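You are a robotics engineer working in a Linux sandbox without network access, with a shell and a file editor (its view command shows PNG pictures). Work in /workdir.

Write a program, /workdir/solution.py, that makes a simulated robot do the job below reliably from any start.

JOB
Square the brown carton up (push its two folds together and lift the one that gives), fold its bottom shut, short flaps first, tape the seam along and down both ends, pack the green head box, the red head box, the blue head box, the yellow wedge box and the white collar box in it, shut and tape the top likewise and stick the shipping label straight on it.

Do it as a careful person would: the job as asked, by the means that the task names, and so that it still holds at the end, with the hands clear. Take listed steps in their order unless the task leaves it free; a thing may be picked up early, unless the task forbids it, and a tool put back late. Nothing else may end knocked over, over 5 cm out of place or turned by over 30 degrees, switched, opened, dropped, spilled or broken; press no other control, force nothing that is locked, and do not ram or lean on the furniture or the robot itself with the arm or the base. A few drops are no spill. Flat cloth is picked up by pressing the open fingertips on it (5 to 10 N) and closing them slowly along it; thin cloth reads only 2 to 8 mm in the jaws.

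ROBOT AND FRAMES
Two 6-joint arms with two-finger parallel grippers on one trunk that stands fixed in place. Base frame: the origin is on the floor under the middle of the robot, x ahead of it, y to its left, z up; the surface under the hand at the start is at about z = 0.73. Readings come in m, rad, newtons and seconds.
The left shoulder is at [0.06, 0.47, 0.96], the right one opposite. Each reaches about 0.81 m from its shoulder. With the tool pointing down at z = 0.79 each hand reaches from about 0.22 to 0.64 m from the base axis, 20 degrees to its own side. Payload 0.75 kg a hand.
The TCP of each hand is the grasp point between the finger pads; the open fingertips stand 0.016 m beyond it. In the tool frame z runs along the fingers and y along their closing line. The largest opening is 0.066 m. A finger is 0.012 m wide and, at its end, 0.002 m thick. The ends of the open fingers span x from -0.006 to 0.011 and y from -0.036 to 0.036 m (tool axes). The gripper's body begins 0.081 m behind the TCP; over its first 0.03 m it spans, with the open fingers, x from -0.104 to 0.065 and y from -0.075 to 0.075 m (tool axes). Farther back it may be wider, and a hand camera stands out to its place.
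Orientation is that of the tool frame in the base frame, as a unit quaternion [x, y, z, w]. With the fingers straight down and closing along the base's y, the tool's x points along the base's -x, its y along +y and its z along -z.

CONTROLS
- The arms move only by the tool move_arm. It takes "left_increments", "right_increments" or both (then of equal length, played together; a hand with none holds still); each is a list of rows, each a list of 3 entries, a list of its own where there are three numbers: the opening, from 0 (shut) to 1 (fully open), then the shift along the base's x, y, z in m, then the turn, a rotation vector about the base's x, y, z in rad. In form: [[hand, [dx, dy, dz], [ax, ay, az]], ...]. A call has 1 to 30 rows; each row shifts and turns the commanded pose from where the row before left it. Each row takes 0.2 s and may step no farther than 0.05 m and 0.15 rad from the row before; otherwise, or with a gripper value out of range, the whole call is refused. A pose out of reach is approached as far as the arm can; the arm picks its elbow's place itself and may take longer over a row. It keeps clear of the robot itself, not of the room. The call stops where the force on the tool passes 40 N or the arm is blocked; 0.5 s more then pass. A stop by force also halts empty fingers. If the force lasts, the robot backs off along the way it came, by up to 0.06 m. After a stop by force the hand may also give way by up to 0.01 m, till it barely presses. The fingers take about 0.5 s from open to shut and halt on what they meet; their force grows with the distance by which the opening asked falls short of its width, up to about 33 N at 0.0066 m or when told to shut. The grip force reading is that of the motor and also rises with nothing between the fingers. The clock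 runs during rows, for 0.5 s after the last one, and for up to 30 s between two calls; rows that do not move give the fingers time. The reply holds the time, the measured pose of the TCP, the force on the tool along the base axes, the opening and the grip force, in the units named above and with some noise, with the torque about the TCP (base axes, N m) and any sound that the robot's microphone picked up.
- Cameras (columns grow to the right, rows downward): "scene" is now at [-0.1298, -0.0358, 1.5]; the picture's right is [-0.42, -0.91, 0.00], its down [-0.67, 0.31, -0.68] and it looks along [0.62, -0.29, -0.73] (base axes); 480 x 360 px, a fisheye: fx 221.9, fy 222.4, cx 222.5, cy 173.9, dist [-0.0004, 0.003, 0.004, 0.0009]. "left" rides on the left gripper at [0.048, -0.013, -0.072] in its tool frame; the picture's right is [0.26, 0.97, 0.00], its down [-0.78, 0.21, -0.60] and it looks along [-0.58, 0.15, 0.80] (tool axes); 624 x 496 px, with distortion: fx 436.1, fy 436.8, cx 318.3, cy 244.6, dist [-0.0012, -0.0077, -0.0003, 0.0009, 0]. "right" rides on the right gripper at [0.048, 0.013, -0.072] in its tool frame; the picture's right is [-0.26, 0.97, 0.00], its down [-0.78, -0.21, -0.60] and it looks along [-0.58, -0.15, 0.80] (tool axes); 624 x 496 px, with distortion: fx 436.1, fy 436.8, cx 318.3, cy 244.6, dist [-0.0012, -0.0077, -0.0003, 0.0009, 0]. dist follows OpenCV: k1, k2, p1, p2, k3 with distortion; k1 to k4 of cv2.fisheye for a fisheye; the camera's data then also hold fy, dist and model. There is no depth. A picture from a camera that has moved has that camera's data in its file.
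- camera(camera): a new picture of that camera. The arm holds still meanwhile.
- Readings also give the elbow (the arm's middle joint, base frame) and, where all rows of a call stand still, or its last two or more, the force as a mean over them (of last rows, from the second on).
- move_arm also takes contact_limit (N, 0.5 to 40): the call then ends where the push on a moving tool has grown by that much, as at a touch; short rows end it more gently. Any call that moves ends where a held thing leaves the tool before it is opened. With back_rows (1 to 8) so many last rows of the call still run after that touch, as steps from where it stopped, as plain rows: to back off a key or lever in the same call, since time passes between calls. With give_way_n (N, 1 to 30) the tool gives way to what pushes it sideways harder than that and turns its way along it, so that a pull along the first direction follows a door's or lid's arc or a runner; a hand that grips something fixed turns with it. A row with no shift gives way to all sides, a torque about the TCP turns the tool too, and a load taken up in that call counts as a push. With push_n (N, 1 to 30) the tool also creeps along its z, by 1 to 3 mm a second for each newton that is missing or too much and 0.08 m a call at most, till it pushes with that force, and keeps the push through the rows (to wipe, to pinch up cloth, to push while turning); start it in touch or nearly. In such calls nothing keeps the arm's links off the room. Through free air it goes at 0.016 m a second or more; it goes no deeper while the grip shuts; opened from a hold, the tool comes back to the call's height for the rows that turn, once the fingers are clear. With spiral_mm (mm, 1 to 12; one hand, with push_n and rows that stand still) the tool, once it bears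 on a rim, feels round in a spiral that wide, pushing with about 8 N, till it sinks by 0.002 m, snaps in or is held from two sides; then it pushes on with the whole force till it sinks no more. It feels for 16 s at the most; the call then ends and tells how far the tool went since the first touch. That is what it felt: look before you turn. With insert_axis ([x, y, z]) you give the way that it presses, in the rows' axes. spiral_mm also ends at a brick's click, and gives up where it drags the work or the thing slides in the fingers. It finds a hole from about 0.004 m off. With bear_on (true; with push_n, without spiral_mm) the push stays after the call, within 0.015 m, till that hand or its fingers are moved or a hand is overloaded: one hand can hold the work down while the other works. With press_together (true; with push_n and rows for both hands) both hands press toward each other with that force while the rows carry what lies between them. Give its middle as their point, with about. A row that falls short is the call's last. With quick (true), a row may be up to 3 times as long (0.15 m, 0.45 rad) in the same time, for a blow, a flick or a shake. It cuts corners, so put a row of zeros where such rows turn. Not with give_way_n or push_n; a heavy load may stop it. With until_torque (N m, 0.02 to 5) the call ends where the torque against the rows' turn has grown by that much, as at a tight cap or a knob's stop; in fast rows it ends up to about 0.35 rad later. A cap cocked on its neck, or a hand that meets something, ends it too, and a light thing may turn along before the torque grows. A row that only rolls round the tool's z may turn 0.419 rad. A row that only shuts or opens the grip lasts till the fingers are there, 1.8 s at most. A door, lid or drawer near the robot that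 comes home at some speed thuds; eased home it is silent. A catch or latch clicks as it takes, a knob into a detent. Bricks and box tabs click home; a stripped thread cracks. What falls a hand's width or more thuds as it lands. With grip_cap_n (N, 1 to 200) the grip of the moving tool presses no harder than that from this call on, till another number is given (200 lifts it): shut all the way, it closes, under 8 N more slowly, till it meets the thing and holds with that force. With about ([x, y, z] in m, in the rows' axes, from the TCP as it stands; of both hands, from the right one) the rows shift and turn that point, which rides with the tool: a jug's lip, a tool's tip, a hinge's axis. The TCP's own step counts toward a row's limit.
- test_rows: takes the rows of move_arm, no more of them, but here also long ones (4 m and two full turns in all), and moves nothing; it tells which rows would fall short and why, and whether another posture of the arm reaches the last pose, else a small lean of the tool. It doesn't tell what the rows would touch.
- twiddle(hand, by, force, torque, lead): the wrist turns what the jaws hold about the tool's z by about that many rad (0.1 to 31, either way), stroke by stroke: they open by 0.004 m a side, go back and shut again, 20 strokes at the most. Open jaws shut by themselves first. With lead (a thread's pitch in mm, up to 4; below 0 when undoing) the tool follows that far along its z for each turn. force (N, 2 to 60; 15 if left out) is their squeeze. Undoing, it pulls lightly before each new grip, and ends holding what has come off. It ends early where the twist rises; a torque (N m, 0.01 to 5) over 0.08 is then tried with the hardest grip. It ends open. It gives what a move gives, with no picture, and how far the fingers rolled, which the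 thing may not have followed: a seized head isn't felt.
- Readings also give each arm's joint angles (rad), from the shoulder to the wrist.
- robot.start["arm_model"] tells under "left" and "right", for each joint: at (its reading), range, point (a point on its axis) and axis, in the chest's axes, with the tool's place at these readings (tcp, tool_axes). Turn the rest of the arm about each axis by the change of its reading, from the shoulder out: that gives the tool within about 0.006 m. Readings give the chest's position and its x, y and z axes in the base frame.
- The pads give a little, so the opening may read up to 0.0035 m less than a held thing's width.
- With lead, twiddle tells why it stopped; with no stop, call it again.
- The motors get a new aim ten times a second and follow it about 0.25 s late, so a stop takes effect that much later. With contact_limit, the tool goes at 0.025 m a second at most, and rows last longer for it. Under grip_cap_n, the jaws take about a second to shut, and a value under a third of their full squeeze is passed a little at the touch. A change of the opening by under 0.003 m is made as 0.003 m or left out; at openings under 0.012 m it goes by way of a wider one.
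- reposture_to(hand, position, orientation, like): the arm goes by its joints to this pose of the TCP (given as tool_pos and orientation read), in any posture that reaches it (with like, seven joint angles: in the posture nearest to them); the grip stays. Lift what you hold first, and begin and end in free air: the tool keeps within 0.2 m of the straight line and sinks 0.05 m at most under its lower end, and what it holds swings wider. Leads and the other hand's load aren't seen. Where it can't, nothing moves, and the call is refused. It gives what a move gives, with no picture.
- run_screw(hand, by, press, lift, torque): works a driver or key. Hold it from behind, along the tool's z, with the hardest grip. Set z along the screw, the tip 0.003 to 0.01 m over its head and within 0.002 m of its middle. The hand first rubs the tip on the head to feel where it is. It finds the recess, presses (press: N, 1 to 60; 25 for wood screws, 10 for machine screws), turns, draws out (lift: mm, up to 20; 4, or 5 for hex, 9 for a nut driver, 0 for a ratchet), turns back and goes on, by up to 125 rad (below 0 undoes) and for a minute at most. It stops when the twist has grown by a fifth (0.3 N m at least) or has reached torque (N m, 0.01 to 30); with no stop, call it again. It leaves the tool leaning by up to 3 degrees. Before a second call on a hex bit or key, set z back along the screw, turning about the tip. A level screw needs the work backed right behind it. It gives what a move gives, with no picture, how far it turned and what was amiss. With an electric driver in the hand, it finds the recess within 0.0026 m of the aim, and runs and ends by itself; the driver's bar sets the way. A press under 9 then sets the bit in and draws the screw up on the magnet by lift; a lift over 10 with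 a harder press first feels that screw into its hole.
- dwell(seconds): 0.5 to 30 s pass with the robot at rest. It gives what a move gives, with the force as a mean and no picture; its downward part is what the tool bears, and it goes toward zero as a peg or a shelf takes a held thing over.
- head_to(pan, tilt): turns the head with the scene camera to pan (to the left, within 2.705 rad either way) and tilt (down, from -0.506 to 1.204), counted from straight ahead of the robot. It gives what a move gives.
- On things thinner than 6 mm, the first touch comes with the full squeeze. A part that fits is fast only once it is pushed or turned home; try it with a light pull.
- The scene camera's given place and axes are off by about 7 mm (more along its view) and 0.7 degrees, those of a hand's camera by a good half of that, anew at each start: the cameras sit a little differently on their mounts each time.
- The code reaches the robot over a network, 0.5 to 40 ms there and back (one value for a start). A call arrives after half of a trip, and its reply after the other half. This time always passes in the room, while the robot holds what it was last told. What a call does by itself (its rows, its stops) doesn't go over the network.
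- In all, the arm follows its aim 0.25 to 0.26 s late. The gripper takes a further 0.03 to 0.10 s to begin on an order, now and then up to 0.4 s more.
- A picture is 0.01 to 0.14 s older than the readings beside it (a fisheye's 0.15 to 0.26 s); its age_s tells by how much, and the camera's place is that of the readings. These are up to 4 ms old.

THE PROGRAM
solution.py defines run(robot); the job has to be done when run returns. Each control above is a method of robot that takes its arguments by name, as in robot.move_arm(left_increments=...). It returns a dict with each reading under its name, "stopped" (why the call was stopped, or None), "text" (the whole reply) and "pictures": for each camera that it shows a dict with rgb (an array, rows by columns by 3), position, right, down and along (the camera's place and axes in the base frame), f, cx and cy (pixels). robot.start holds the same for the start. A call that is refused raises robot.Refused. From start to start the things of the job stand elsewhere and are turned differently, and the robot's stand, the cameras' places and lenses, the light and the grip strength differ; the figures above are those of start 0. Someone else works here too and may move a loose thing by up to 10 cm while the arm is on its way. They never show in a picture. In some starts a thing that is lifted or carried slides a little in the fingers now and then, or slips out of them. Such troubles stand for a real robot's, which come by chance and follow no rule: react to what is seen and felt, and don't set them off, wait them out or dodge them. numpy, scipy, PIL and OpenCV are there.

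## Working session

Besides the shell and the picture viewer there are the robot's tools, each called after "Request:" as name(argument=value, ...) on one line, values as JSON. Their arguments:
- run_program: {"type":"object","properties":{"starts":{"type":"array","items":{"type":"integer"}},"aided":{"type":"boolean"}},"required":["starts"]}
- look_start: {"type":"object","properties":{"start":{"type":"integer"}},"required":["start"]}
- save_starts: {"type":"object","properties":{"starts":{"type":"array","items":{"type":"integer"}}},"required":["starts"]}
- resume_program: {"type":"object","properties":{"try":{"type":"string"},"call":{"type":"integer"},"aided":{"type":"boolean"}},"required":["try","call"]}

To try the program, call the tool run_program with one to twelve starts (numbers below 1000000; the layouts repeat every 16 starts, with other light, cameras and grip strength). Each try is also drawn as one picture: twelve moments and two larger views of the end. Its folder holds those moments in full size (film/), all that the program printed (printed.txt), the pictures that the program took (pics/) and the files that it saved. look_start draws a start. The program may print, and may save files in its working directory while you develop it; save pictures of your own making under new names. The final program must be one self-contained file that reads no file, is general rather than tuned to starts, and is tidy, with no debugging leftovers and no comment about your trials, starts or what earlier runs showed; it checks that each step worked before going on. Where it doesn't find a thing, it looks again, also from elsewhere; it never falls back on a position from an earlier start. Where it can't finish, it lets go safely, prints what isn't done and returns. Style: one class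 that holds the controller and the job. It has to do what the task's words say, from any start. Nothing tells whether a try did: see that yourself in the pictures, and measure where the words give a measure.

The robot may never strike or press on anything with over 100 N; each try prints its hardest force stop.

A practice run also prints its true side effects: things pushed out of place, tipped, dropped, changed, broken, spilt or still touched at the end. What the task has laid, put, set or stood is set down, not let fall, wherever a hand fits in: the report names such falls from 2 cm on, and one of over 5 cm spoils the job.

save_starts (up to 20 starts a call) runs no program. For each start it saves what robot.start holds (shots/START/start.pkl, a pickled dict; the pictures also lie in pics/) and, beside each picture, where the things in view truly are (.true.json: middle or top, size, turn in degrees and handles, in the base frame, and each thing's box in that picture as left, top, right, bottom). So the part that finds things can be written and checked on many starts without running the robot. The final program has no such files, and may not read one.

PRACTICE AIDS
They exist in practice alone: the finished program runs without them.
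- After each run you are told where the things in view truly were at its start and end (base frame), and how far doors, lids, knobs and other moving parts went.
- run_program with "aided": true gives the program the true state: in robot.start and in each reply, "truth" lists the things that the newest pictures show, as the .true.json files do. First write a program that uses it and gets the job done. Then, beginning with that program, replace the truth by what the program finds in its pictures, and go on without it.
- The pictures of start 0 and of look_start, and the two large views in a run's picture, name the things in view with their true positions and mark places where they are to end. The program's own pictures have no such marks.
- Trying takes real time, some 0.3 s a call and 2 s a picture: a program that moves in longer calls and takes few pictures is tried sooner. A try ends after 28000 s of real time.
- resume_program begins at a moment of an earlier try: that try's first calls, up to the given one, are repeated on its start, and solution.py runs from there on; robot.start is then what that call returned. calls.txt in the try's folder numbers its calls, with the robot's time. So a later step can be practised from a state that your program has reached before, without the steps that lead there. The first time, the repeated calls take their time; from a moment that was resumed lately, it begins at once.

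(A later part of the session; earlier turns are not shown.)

View /workdir/tmp/a.png

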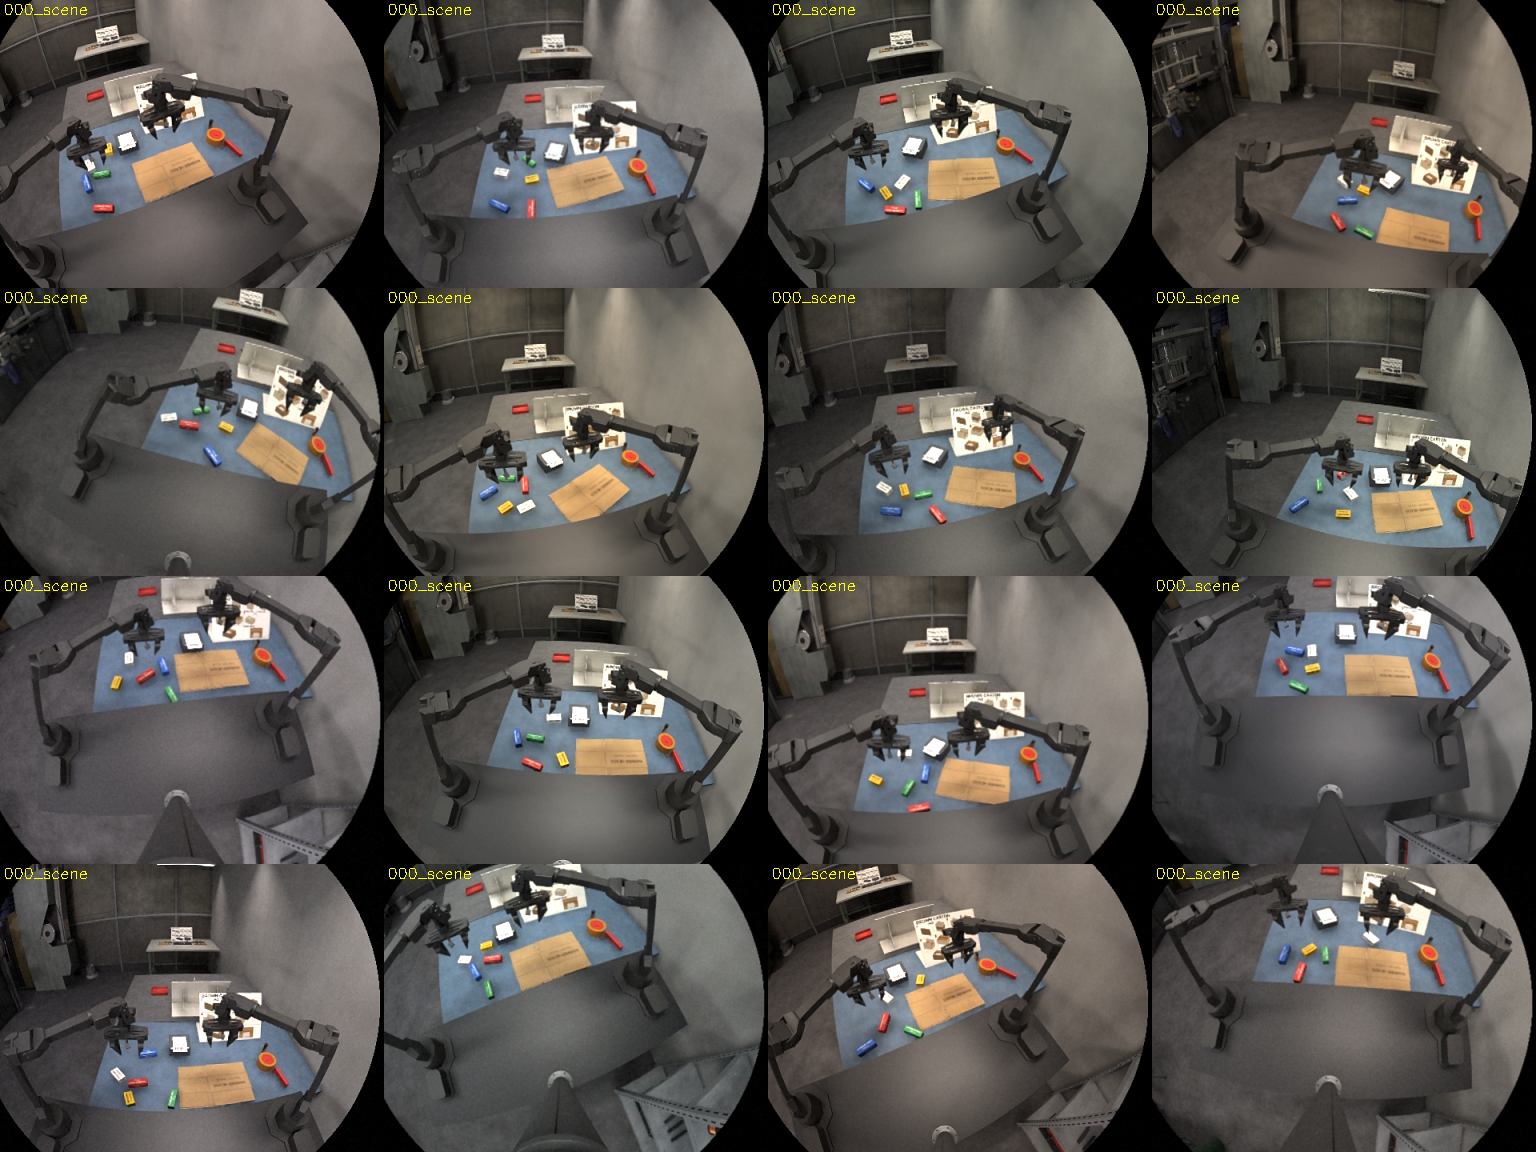

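```bash
cd /workdir && ls && ls dev && wc -l dev/*.py && cat dev/base.py
```

```text
dev
mont.py
p.sh
pics
runs
shots
solution.py
start0
tmp
tools_view.py
v.sh
z.sh
base.py
dry.py
harness.py
job.py
lay.py
plot.py
stub.py
vis.py
x.py
  233 dev/base.py
   39 dev/dry.py
   95 dev/harness.py
  108 dev/job.py
   26 dev/lay.py
   15 dev/plot.py
    7 dev/stub.py
   93 dev/vis.py
   34 dev/x.py
  650 total
import numpy as np, cv2, math
from scipy.spatial.transform import Rotation as Rot

HANDS=('left','right')
UP=np.array([0.,0.,1.])
def unit(v):
    v=np.asarray(v,float); return v/np.linalg.norm(v)
def rot(axis,deg): return Rot.from_rotvec(unit(axis)*np.radians(deg)).as_matrix()
def cs(d): return math.cos(math.radians(d)),math.sin(math.radians(d))
def rx(d): c,s=cs(d); return np.array([[1,0,0],[0,c,-s],[0,s,c]])
def ry(d): c,s=cs(d); return np.array([[c,0,s],[0,1,0],[-s,0,c]])
def rz(d): c,s=cs(d); return np.array([[c,-s,0],[s,c,0],[0,0,1]])
def rotvec(R): return Rot.from_matrix(R).as_rotvec()
def expm(v): return Rot.from_rotvec(v).as_matrix()
def pose(p=(0,0,0),R=None):
    T=np.eye(4); T[:3,3]=p
    if R is not None: T[:3,:3]=R
    return T
def inv(T): return pose(-T[:3,:3].T@T[:3,3],T[:3,:3].T)
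def apply(T,p): return np.asarray(p,float)@T[:3,:3].T+T[:3,3]
def blend(A,B,s): return pose(A[:3,3]+s*(B[:3,3]-A[:3,3]),expm(s*rotvec(B[:3,:3]@A[:3,:3].T))@A[:3,:3])
def aim(heading,tilt=0,roll=0):
    """tool orientation: straight down, leaned by tilt so that the fingers point toward heading, rolled about its z"""
    return rz(heading)@ry(180-tilt)@rz(roll)
SH={'left':np.array([.06,.47,.96]),'right':np.array([.06,-.47,.96])}
SG={'left':-1,'right':1}
L1,L2,L3,A0=.3059,.3,.1997,.1957
LIM=np.array([[-3.054,3.054],[-1.815,1.2217],[.035,3.106],[-3.054,3.054],[-1.8326,2.199],[-3.054,3.054]])
def fk(h,q,full=False):
    s=SG[h]; d=np.degrees(q)
    R1=rz(s*d[0]); e=SH[h]+R1@ry(d[1]+np.degrees(A0))@[0,0,L1]
    R3=R1@ry(d[1]+d[2]); w=e+R3@[0,0,L2]
    R5=R3@rz(s*d[3])@ry(d[4]); R=R5@rz(s*d[5])
    T=pose(w+R[:,2]*L3,R)
    if full: return T,np.array([SH[h],SH[h],e,e,w,w]),np.array([s*UP,R1[:,1],R1[:,1],s*R3[:,2],R5[:,1],s*R[:,2]])
    return T
def ik(h,T,near=None,flip=None):
    s=SG[h]; w=T[:3,3]-T[:3,2]*L3-SH[h]
    psi=np.arctan2(w[1],w[0]); r=np.hypot(w[0],w[1]); D=np.hypot(r,w[2])
    if D>L1+L2-1e-4: return None
    a=np.arctan2(r,w[2]); t2=a-np.arccos((L1*L1+D*D-L2*L2)/(2*L1*D)); t3=a+np.arccos((L2*L2+D*D-L1*L1)/(2*L2*D))
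    M=(rz(np.degrees(psi))@ry(np.degrees(t3))).T@T[:3,:3]
    out=[]
    for f in ((1,-1) if flip is None else (flip,)):
        q5=f*np.arccos(np.clip(M[2,2],-1,1)); q4=np.arctan2(f*M[1,2],f*M[0,2]); q6=np.arctan2(f*M[2,1],-f*M[2,0])
        q=np.array([s*psi,t2-A0,t3-t2+A0,s*q4,q5,s*q6])
        if near is not None:
            for i in (3,5): q[i]+=2*np.pi*np.round((near[i]-q[i])/(2*np.pi))
        out.append(q)
    if near is None: return min(out,key=lambda q:abs(q[3]))
    return min(out,key=lambda q:np.abs(q-near).sum())
def margin(q):
    return -1 if q is None else float(np.min(np.minimum(q-LIM[:,0],LIM[:,1]-q)))

def cam_pose(pic): return pose(pic['position'],np.column_stack([pic['right'],pic['down'],pic['along']]))
def project(pic,P,T=None):
    T=cam_pose(pic) if T is None else T
    c=apply(inv(T),np.atleast_2d(P)); d=pic['dist']
    if pic['model']=='fisheye':
        r=np.hypot(c[:,0],c[:,1])+1e-12; t=np.arctan2(r,c[:,2]); k=t*(1+d[0]*t**2+d[1]*t**4+d[2]*t**6+d[3]*t**8)/r
        x,y=c[:,0]*k,c[:,1]*k
    else:
        z=np.maximum(c[:,2],1e-3); u,v=c[:,0]/z,c[:,1]/z; r2=np.minimum(u*u+v*v,2.); k=1+d[0]*r2+d[1]*r2**2+d[4]*r2**3
        x=u*k+2*d[2]*u*v+d[3]*(r2+2*u*u); y=v*k+d[2]*(r2+2*v*v)+2*d[3]*u*v
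    return np.column_stack([pic['cx']+pic['f']*x,pic['cy']+pic['fy']*y])
def rays(pic,px,T=None):
    T=cam_pose(pic) if T is None else T
    K=np.array([[pic['f'],0,pic['cx']],[0,pic['fy'],pic['cy']],[0,0,1]]); px=np.asarray(px,float).reshape(-1,1,2)
    D=np.asarray(pic['dist'],float)
    n=(cv2.fisheye.undistortPoints(px,K,D) if pic['model']=='fisheye' else cv2.undistortPoints(px,K,D)).reshape(-1,2)
    v=np.column_stack([n,np.ones(len(n))]); v/=np.linalg.norm(v,axis=1)[:,None]
    return v@T[:3,:3].T
def on_level(pic,px,z,T=None):
    T=cam_pose(pic) if T is None else T
    v=rays(pic,px,T); return T[:3,3]+v*((z-T[2,3])/v[:,2])[:,None]

FLEX=np.array([0,.0002,.0005,.006,.005,0])
KP=np.array([75.,260,150,38,95,40])
def sag(h,q):
    T,pts,ax=fk(h,q,True); e,w=pts[2],pts[4]
    ms=[(0.8,SH[h]+(e-SH[h])*.7,1),(0.7,(e+w)/2,2),(1.0,w+T[:3,2]*.085-T[:3,0]*.008,5)]
    return FLEX*np.array([sum(np.cross(p-pts[j],[0,0,-9.81*m])@ax[j] for m,p,l in ms if l>=j) for j in range(6)])
OTHER={'left':'right','right':'left'}
def span(lo,hi): lo,hi=np.array(lo),np.array(hi); return pose((lo+hi)/2),(hi-lo)/2
ROOM=[span((-1,-2,0),(2,2,.73)),span((-1,-.6,0),(.168,.6,.83)),span((-1,-.2,0),(-.03,.2,1.7))]
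FINGER=np.array([[.0035,.002,.011,.006],[.002,.006,-.005,.01],[0,.011,-.025,.015],[-.003,.016,-.05,.02]])
PALM=np.array([[x,y,-.095,.022] for x in(-.02,.01) for y in(-.055,-.028,0,.028,.055)]+[[-.085,0,-.108,.034],[-.05,0,-.12,.025],[.05,.013,-.08,.018],[.05,-.013,-.08,.018],[0,0,-.135,.04],[0,0,-.17,.04],[0,0,-.2,.045]])
def hand_balls(width):
    f=FINGER+[0,width/2,0,0]; return np.vstack([f,f*[1,-1,1,1],PALM])
def body(h,q,width,load=None):
    T,pts,_=fk(h,q,True); b=hand_balls(width) if load is None else np.vstack([hand_balls(width),load])
    u=np.linspace(0,1,7)[:-1,None]
    return np.vstack([apply(T,b[:,:3]),pts[2]+u*(pts[4]-pts[2]),pts[0]+u[4:]*(pts[2]-pts[0])]),np.r_[b[:,3],[.055,.045,.04,.04,.04,.04,.05,.05]]
STRIDE=np.array([1,1,.8,.45,.45,.3])
def plan(qa,qb,gap,room):
    """a joint-space way that keeps its distance; near the ends as much as they allow"""
    ga,gb=gap(qa),gap(qb); dist=lambda a,b:np.linalg.norm((a-b)*STRIDE,axis=-1)
    def free(a,b):
        for u in np.linspace(0,1,int(dist(a,b)/.03)+2)[1:]:
            q=a+(b-a)*u
            if gap(q)<min(room,ga-.002+.08*dist(q,qa),gb-.002+.08*dist(q,qb)): return False
        return True
    if free(qa,qb): return [qa,qb]
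    rng=np.random.default_rng(0); trees=[([qa],[0]),([qb],[0])]
    for it in range(3000):
        q=qa+(qb-qa)*rng.random()+rng.normal(size=6)*(.25+it*.001)/STRIDE**.5; q=np.clip(q,LIM[:,0]+.1,LIM[:,1]-.1)
        if qa[4]*qb[4]>0 and q[4]*np.sign(qa[4])<.3 or abs(q[4])<.3: continue
        ends=[]
        for nodes,parents in trees:
            i=int(dist(np.array(nodes),q).argmin()); near=nodes[i]+(q-nodes[i])*min(1,.15/dist(nodes[i],q))
            if free(nodes[i],q): nodes.append(q); parents.append(i); ends.append(len(nodes)-1)
            elif abs(near[4])>.15 and free(nodes[i],near): nodes.append(near); parents.append(i)
        if len(ends)==2: break
    else: return None
    halves=[]
    for (nodes,parents),i in zip(trees,ends):
        halves.append([nodes[i]])
        while i: i=parents[i]; halves[-1].append(nodes[i])
    way=halves[0][::-1]+halves[1][1:]
    for _ in range(25):
        u,v=np.sort(rng.random(2))*(len(way)-1); i,j=int(u),int(v); a=way[i]+(way[i+1]-way[i])*(u-i); b=way[j]+(way[j+1]-way[j])*(v-j)
        if i<j and min(abs(a[4]),abs(b[4]))>.15 and free(a,b): way=way[:i+1]+[a,b]+way[j+1:]
    out=[way[0]]; i=0
    while i<len(way)-1:
        i=next((j for j in range(len(way)-1,i+1,-1) if free(way[i],way[j])),i+1); out.append(way[i])
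    return out
class Base:
    def __init__(s,robot):
        s.robot=robot; s.now=robot.start; s.load={h:None for h in HANDS}; s.push={h:np.zeros(3) for h in HANDS}; s.point={h:np.array([.0035,0,.017]) for h in HANDS}; s.weight={h:np.zeros(4) for h in HANDS}
        s.off={h:np.zeros(6) for h in HANDS}; s.mount={h:np.zeros(6) for h in HANDS+('scene',)}
        s.sent={h:s.read(h) for h in HANDS}; s.goal={h:s.tool(h) for h in HANDS}; s.grip={h:1. for h in HANDS}; s.trim={h:np.zeros(6) for h in HANDS}
    def read(s,h): return pose(s.now[h+'_tool_pos'],Rot.from_quat(s.now[h+'_orientation']).as_matrix())
    def joints(s,h): return np.delete(np.array(s.now[h+'_joint angles']),2)
    def error(s,h,q): return fk(h,q+s.off[h]+sag(h,q))@inv(fk(h,q))
    def torques(s,h,q):
        T,pts,ax=fk(h,q,True); loads=[(s.point[h],s.push[h]),(s.weight[h][:3],UP*s.weight[h][3])]
        return sum((np.cross(apply(T,p)-pts,F)*ax).sum(1) for p,F in loads)
    def lead(s,h,q): return fk(h,q+s.torques(h,q)*(1/KP+FLEX))@inv(fk(h,q))
    def tool(s,h): q=s.joints(h); return fk(h,q+s.off[h]+sag(h,q)-FLEX*s.torques(h,q))@inv(fk(h,q))@s.read(h)
    def force(s,h): return np.array(s.now[h+'_wrist_force'])
    def width(s,h): return s.now[h+'_width']
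    def look(s,c):
        p=s.robot.camera(camera=c)['pictures'][c]; T=cam_pose(p)
        if c!='scene': T=s.error(c,s.joints(c))@T
        p['T']=T@pose(s.mount[c][:3],expm(s.mount[c][3:])); return p
    def move(s,left=None,right=None,speed=.2,turn=.6,grips=None,wait=0,keep=False,push=None,**kw):
        """paths: a pose or a list of poses per hand (same count)"""
        paths={h:([p] if isinstance(p,np.ndarray) else list(p)) for h,p in (('left',left),('right',right)) if p is not None}
        if not keep:
            for h in paths: s.trim[h]=np.zeros(6)
        s.grip.update(grips or {})
        for h in grips or {}:
            if h not in paths: paths[h]=[s.goal[h]]*max([len(p) for p in paths.values()]+[1])
        paths={h:[s.goal[h]]+p for h,p in paths.items()}
        n=len(next(iter(paths.values())))
        want={h:np.vstack([s.push[h],np.broadcast_to((push or {}).get(h,np.zeros(3)),(n-1,3))]) for h in paths}
        cost=[max(max(np.linalg.norm(p[i+1][:3,3]-p[i][:3,3])/(speed*.2),np.linalg.norm(rotvec(p[i+1][:3,:3]@p[i][:3,:3].T))/(turn*.2),np.linalg.norm(want[h][i+1]-want[h][i])/3,1e-6) for h,p in paths.items()) for i in range(n-1)]
        cum=np.r_[0,np.cumsum(cost)]; m=int(np.ceil(cum[-1]))
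        us=np.interp(np.linspace(0,cum[-1],m+1)[1:],cum,np.arange(n))
        steps={h:[blend(p[min(int(u),n-2)],p[min(int(u),n-2)+1],u-min(int(u),n-2)) for u in us]+[p[-1]]*wait for h,p in paths.items()}
        for k in range(0,m+wait,30):
            rows={}
            for h,st in steps.items():
                prev=s.sent[h]; r=[]; q=s.joints(h)
                for G,u in zip(st[k:k+30],np.r_[us,[n-1]*wait][k:]):
                    q2=ik(h,G,q); q=q if q2 is None else q2; s.push[h]=np.array([np.interp(u,np.arange(n),w) for w in want[h].T])
                    T=s.lead(h,q)@inv(s.error(h,q))@G; T=pose(T[:3,3]+s.trim[h][:3],expm(s.trim[h][3:])@T[:3,:3])
                    d=T[:3,3]-prev[:3,3]; a=rotvec(T[:3,:3]@prev[:3,:3].T)
                    d*=min(1,.0499/(np.linalg.norm(d)+1e-9)); a*=min(1,.149/(np.linalg.norm(a)+1e-9))
                    r.append([s.grip[h],d.tolist(),a.tolist()]); prev=pose(prev[:3,3]+d,expm(a)@prev[:3,:3])
                rows[h+'_increments']=r; s.sent[h]=prev; s.goal[h]=G
            s.now=s.robot.move_arm(**rows,**kw)
            why=s.now['stopped'] or next((k for k in s.now if 'out of reach' in k),None)
            if why:
                for h in steps: s.sent[h]=s.read(h); s.goal[h]=s.tool(h); s.trim[h]=np.zeros(6); s.push[h]=np.zeros(3)
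                return why
    def swing(s,h,G,flip=None,**kw):
        q=ik(h,G,flip=flip); return s.travel(h,[ik(h,s.sent[h],s.joints(h)),q-s.off[h]-sag(h,q)],G,**kw)
    def travel(s,h,way,G,rate=.65,speed=.22):
        """joint-space move; a straight wrist is crossed by the wrist's pitch alone"""
        qs=[way[0]]
        for b in way[1:]:
            a=qs[-1]
            if a[4]*b[4]<0:
                m=a+(b-a)*a[4]/(a[4]-b[4]); d=np.eye(6)[4]*np.sign(a[4])*.15; qs+=[m+d,m-d]
            qs.append(b)
        rows=[]
        def flush():
            while rows:
                s.now=s.robot.move_arm(**{h+'_increments':rows[:30]}); del rows[:30]
                why=s.now['stopped'] or next((k for k in s.now if 'out of reach' in k),None)
                if why: s.sent[h]=s.read(h); s.goal[h]=s.tool(h); return why
        s.trim[h]=np.zeros(6)
        for a,b in zip(qs,qs[1:]):
            if a[4]*b[4]<0:
                why=flush()
                if why: return why
                T=fk(h,b); s.now=s.robot.reposture_to(hand=h,position=T[:3,3].tolist(),orientation=Rot.from_matrix(T[:3,:3]).as_quat().tolist(),like=np.insert(b,2,0).tolist()); s.sent[h]=T; continue
            P=[fk(h,a+(b-a)*u) for u in np.linspace(0,1,21)]
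            n=int(max(np.abs(b-a).max()/.2,20*max(max(np.linalg.norm(B[:3,3]-A[:3,3])/(speed*.2),np.linalg.norm(rotvec(B[:3,:3]@A[:3,:3].T))/(rate*.2)) for A,B in zip(P,P[1:]))))+1
            for i in range(n):
                T=fk(h,a+(b-a)*(i+1)/n); A=s.sent[h]; rows.append([s.grip[h],(T[:3,3]-A[:3,3]).tolist(),rotvec(T[:3,:3]@A[:3,:3].T).tolist()]); s.sent[h]=T
        s.goal[h]=G; return flush()
    def anchor(s,h,T=None):
        T=s.sent[h] if T is None else T; q=ik(h,T,s.joints(h))
        s.now=s.robot.reposture_to(hand=h,position=T[:3,3].tolist(),orientation=Rot.from_matrix(T[:3,:3]).as_quat().tolist(),like=np.insert(q,2,0).tolist()); s.sent[h]=T; s.goal[h]=s.error(h,q)@T; s.trim[h]=np.zeros(6)
    def obstacles(s): return list(ROOM)
    def clearance(s,h):
        o=OTHER[h]; boxes=s.obstacles(); Ti=np.array([inv(T) for T,_ in boxes]); H=np.array([b for _,b in boxes])
        Po,ro=body(o,s.joints(o)+s.off[o],s.width(o),s.load[o]); w=max(s.width(h),s.grip[h]*.066)
        def gap(q):
            P,r=body(h,q,w,s.load[h]); d=np.abs(np.einsum('bij,nj->bni',Ti[:,:3,:3],P)+Ti[:,None,:3,3])-H[:,None]
            a=(np.linalg.norm(np.maximum(d,0),axis=2)+np.minimum(d.max(2),0)-r).min()
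            return min(a,(np.linalg.norm(P[:,None]-Po,axis=2)-r[:,None]-ro).min()-.01)
        return gap
    def go(s,h,G,flip=1,room=.025,**kw):
        qa=ik(h,s.sent[h],s.joints(h)); qa=(s.joints(h) if qa is None else qa); qb=ik(h,G,flip=flip)
        assert margin(qb)>0,('unreachable',h,G[:3,3],qb if qb is None else np.degrees(qb))
        s.push[h]=np.zeros(3); shift=lambda q:s.off[h]+sag(h,q)-s.torques(h,q)*(1/KP+FLEX)
        way=plan(qa+shift(qa),qb,s.clearance(h),room); assert way,('no way',h)
        return s.travel(h,[qa]+[q-shift(q) for q in way[1:]],G,**kw)
    def miss(s,h):
        T=s.tool(h); G=s.goal[h]; return np.r_[G[:3,3]-T[:3,3],rotvec(G[:3,:3]@T[:3,:3].T)]
    def settle(s,*hands,tol=.002,n=3):
        for k in range(n):
            hs=[h for h in hands if np.linalg.norm(s.miss(h)[:3])>tol]
            if not hs: return
            for h in hs: s.trim[h]=s.trim[h]+s.miss(h)*.8
            s.move(**{h:s.goal[h] for h in hs},keep=True,push=dict(s.push))
def sh(T,d): return pose(T[:3,3]+d,T[:3,:3])
def joint_path(h,qa,qb,n=12): return [fk(h,qa+(qb-qa)*s) for s in np.linspace(0,1,n+1)[1:]]
CAM={'left':([.048,-.013,-.072],[-.58,.15,.80]),'right':([.048,.013,-.072],[-.58,-.15,.80])}
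def eye(h,target,dist,R): return pose(np.asarray(target,float)-R@(np.array(CAM[h][0])+dist*unit(CAM[h][1])),R)
```

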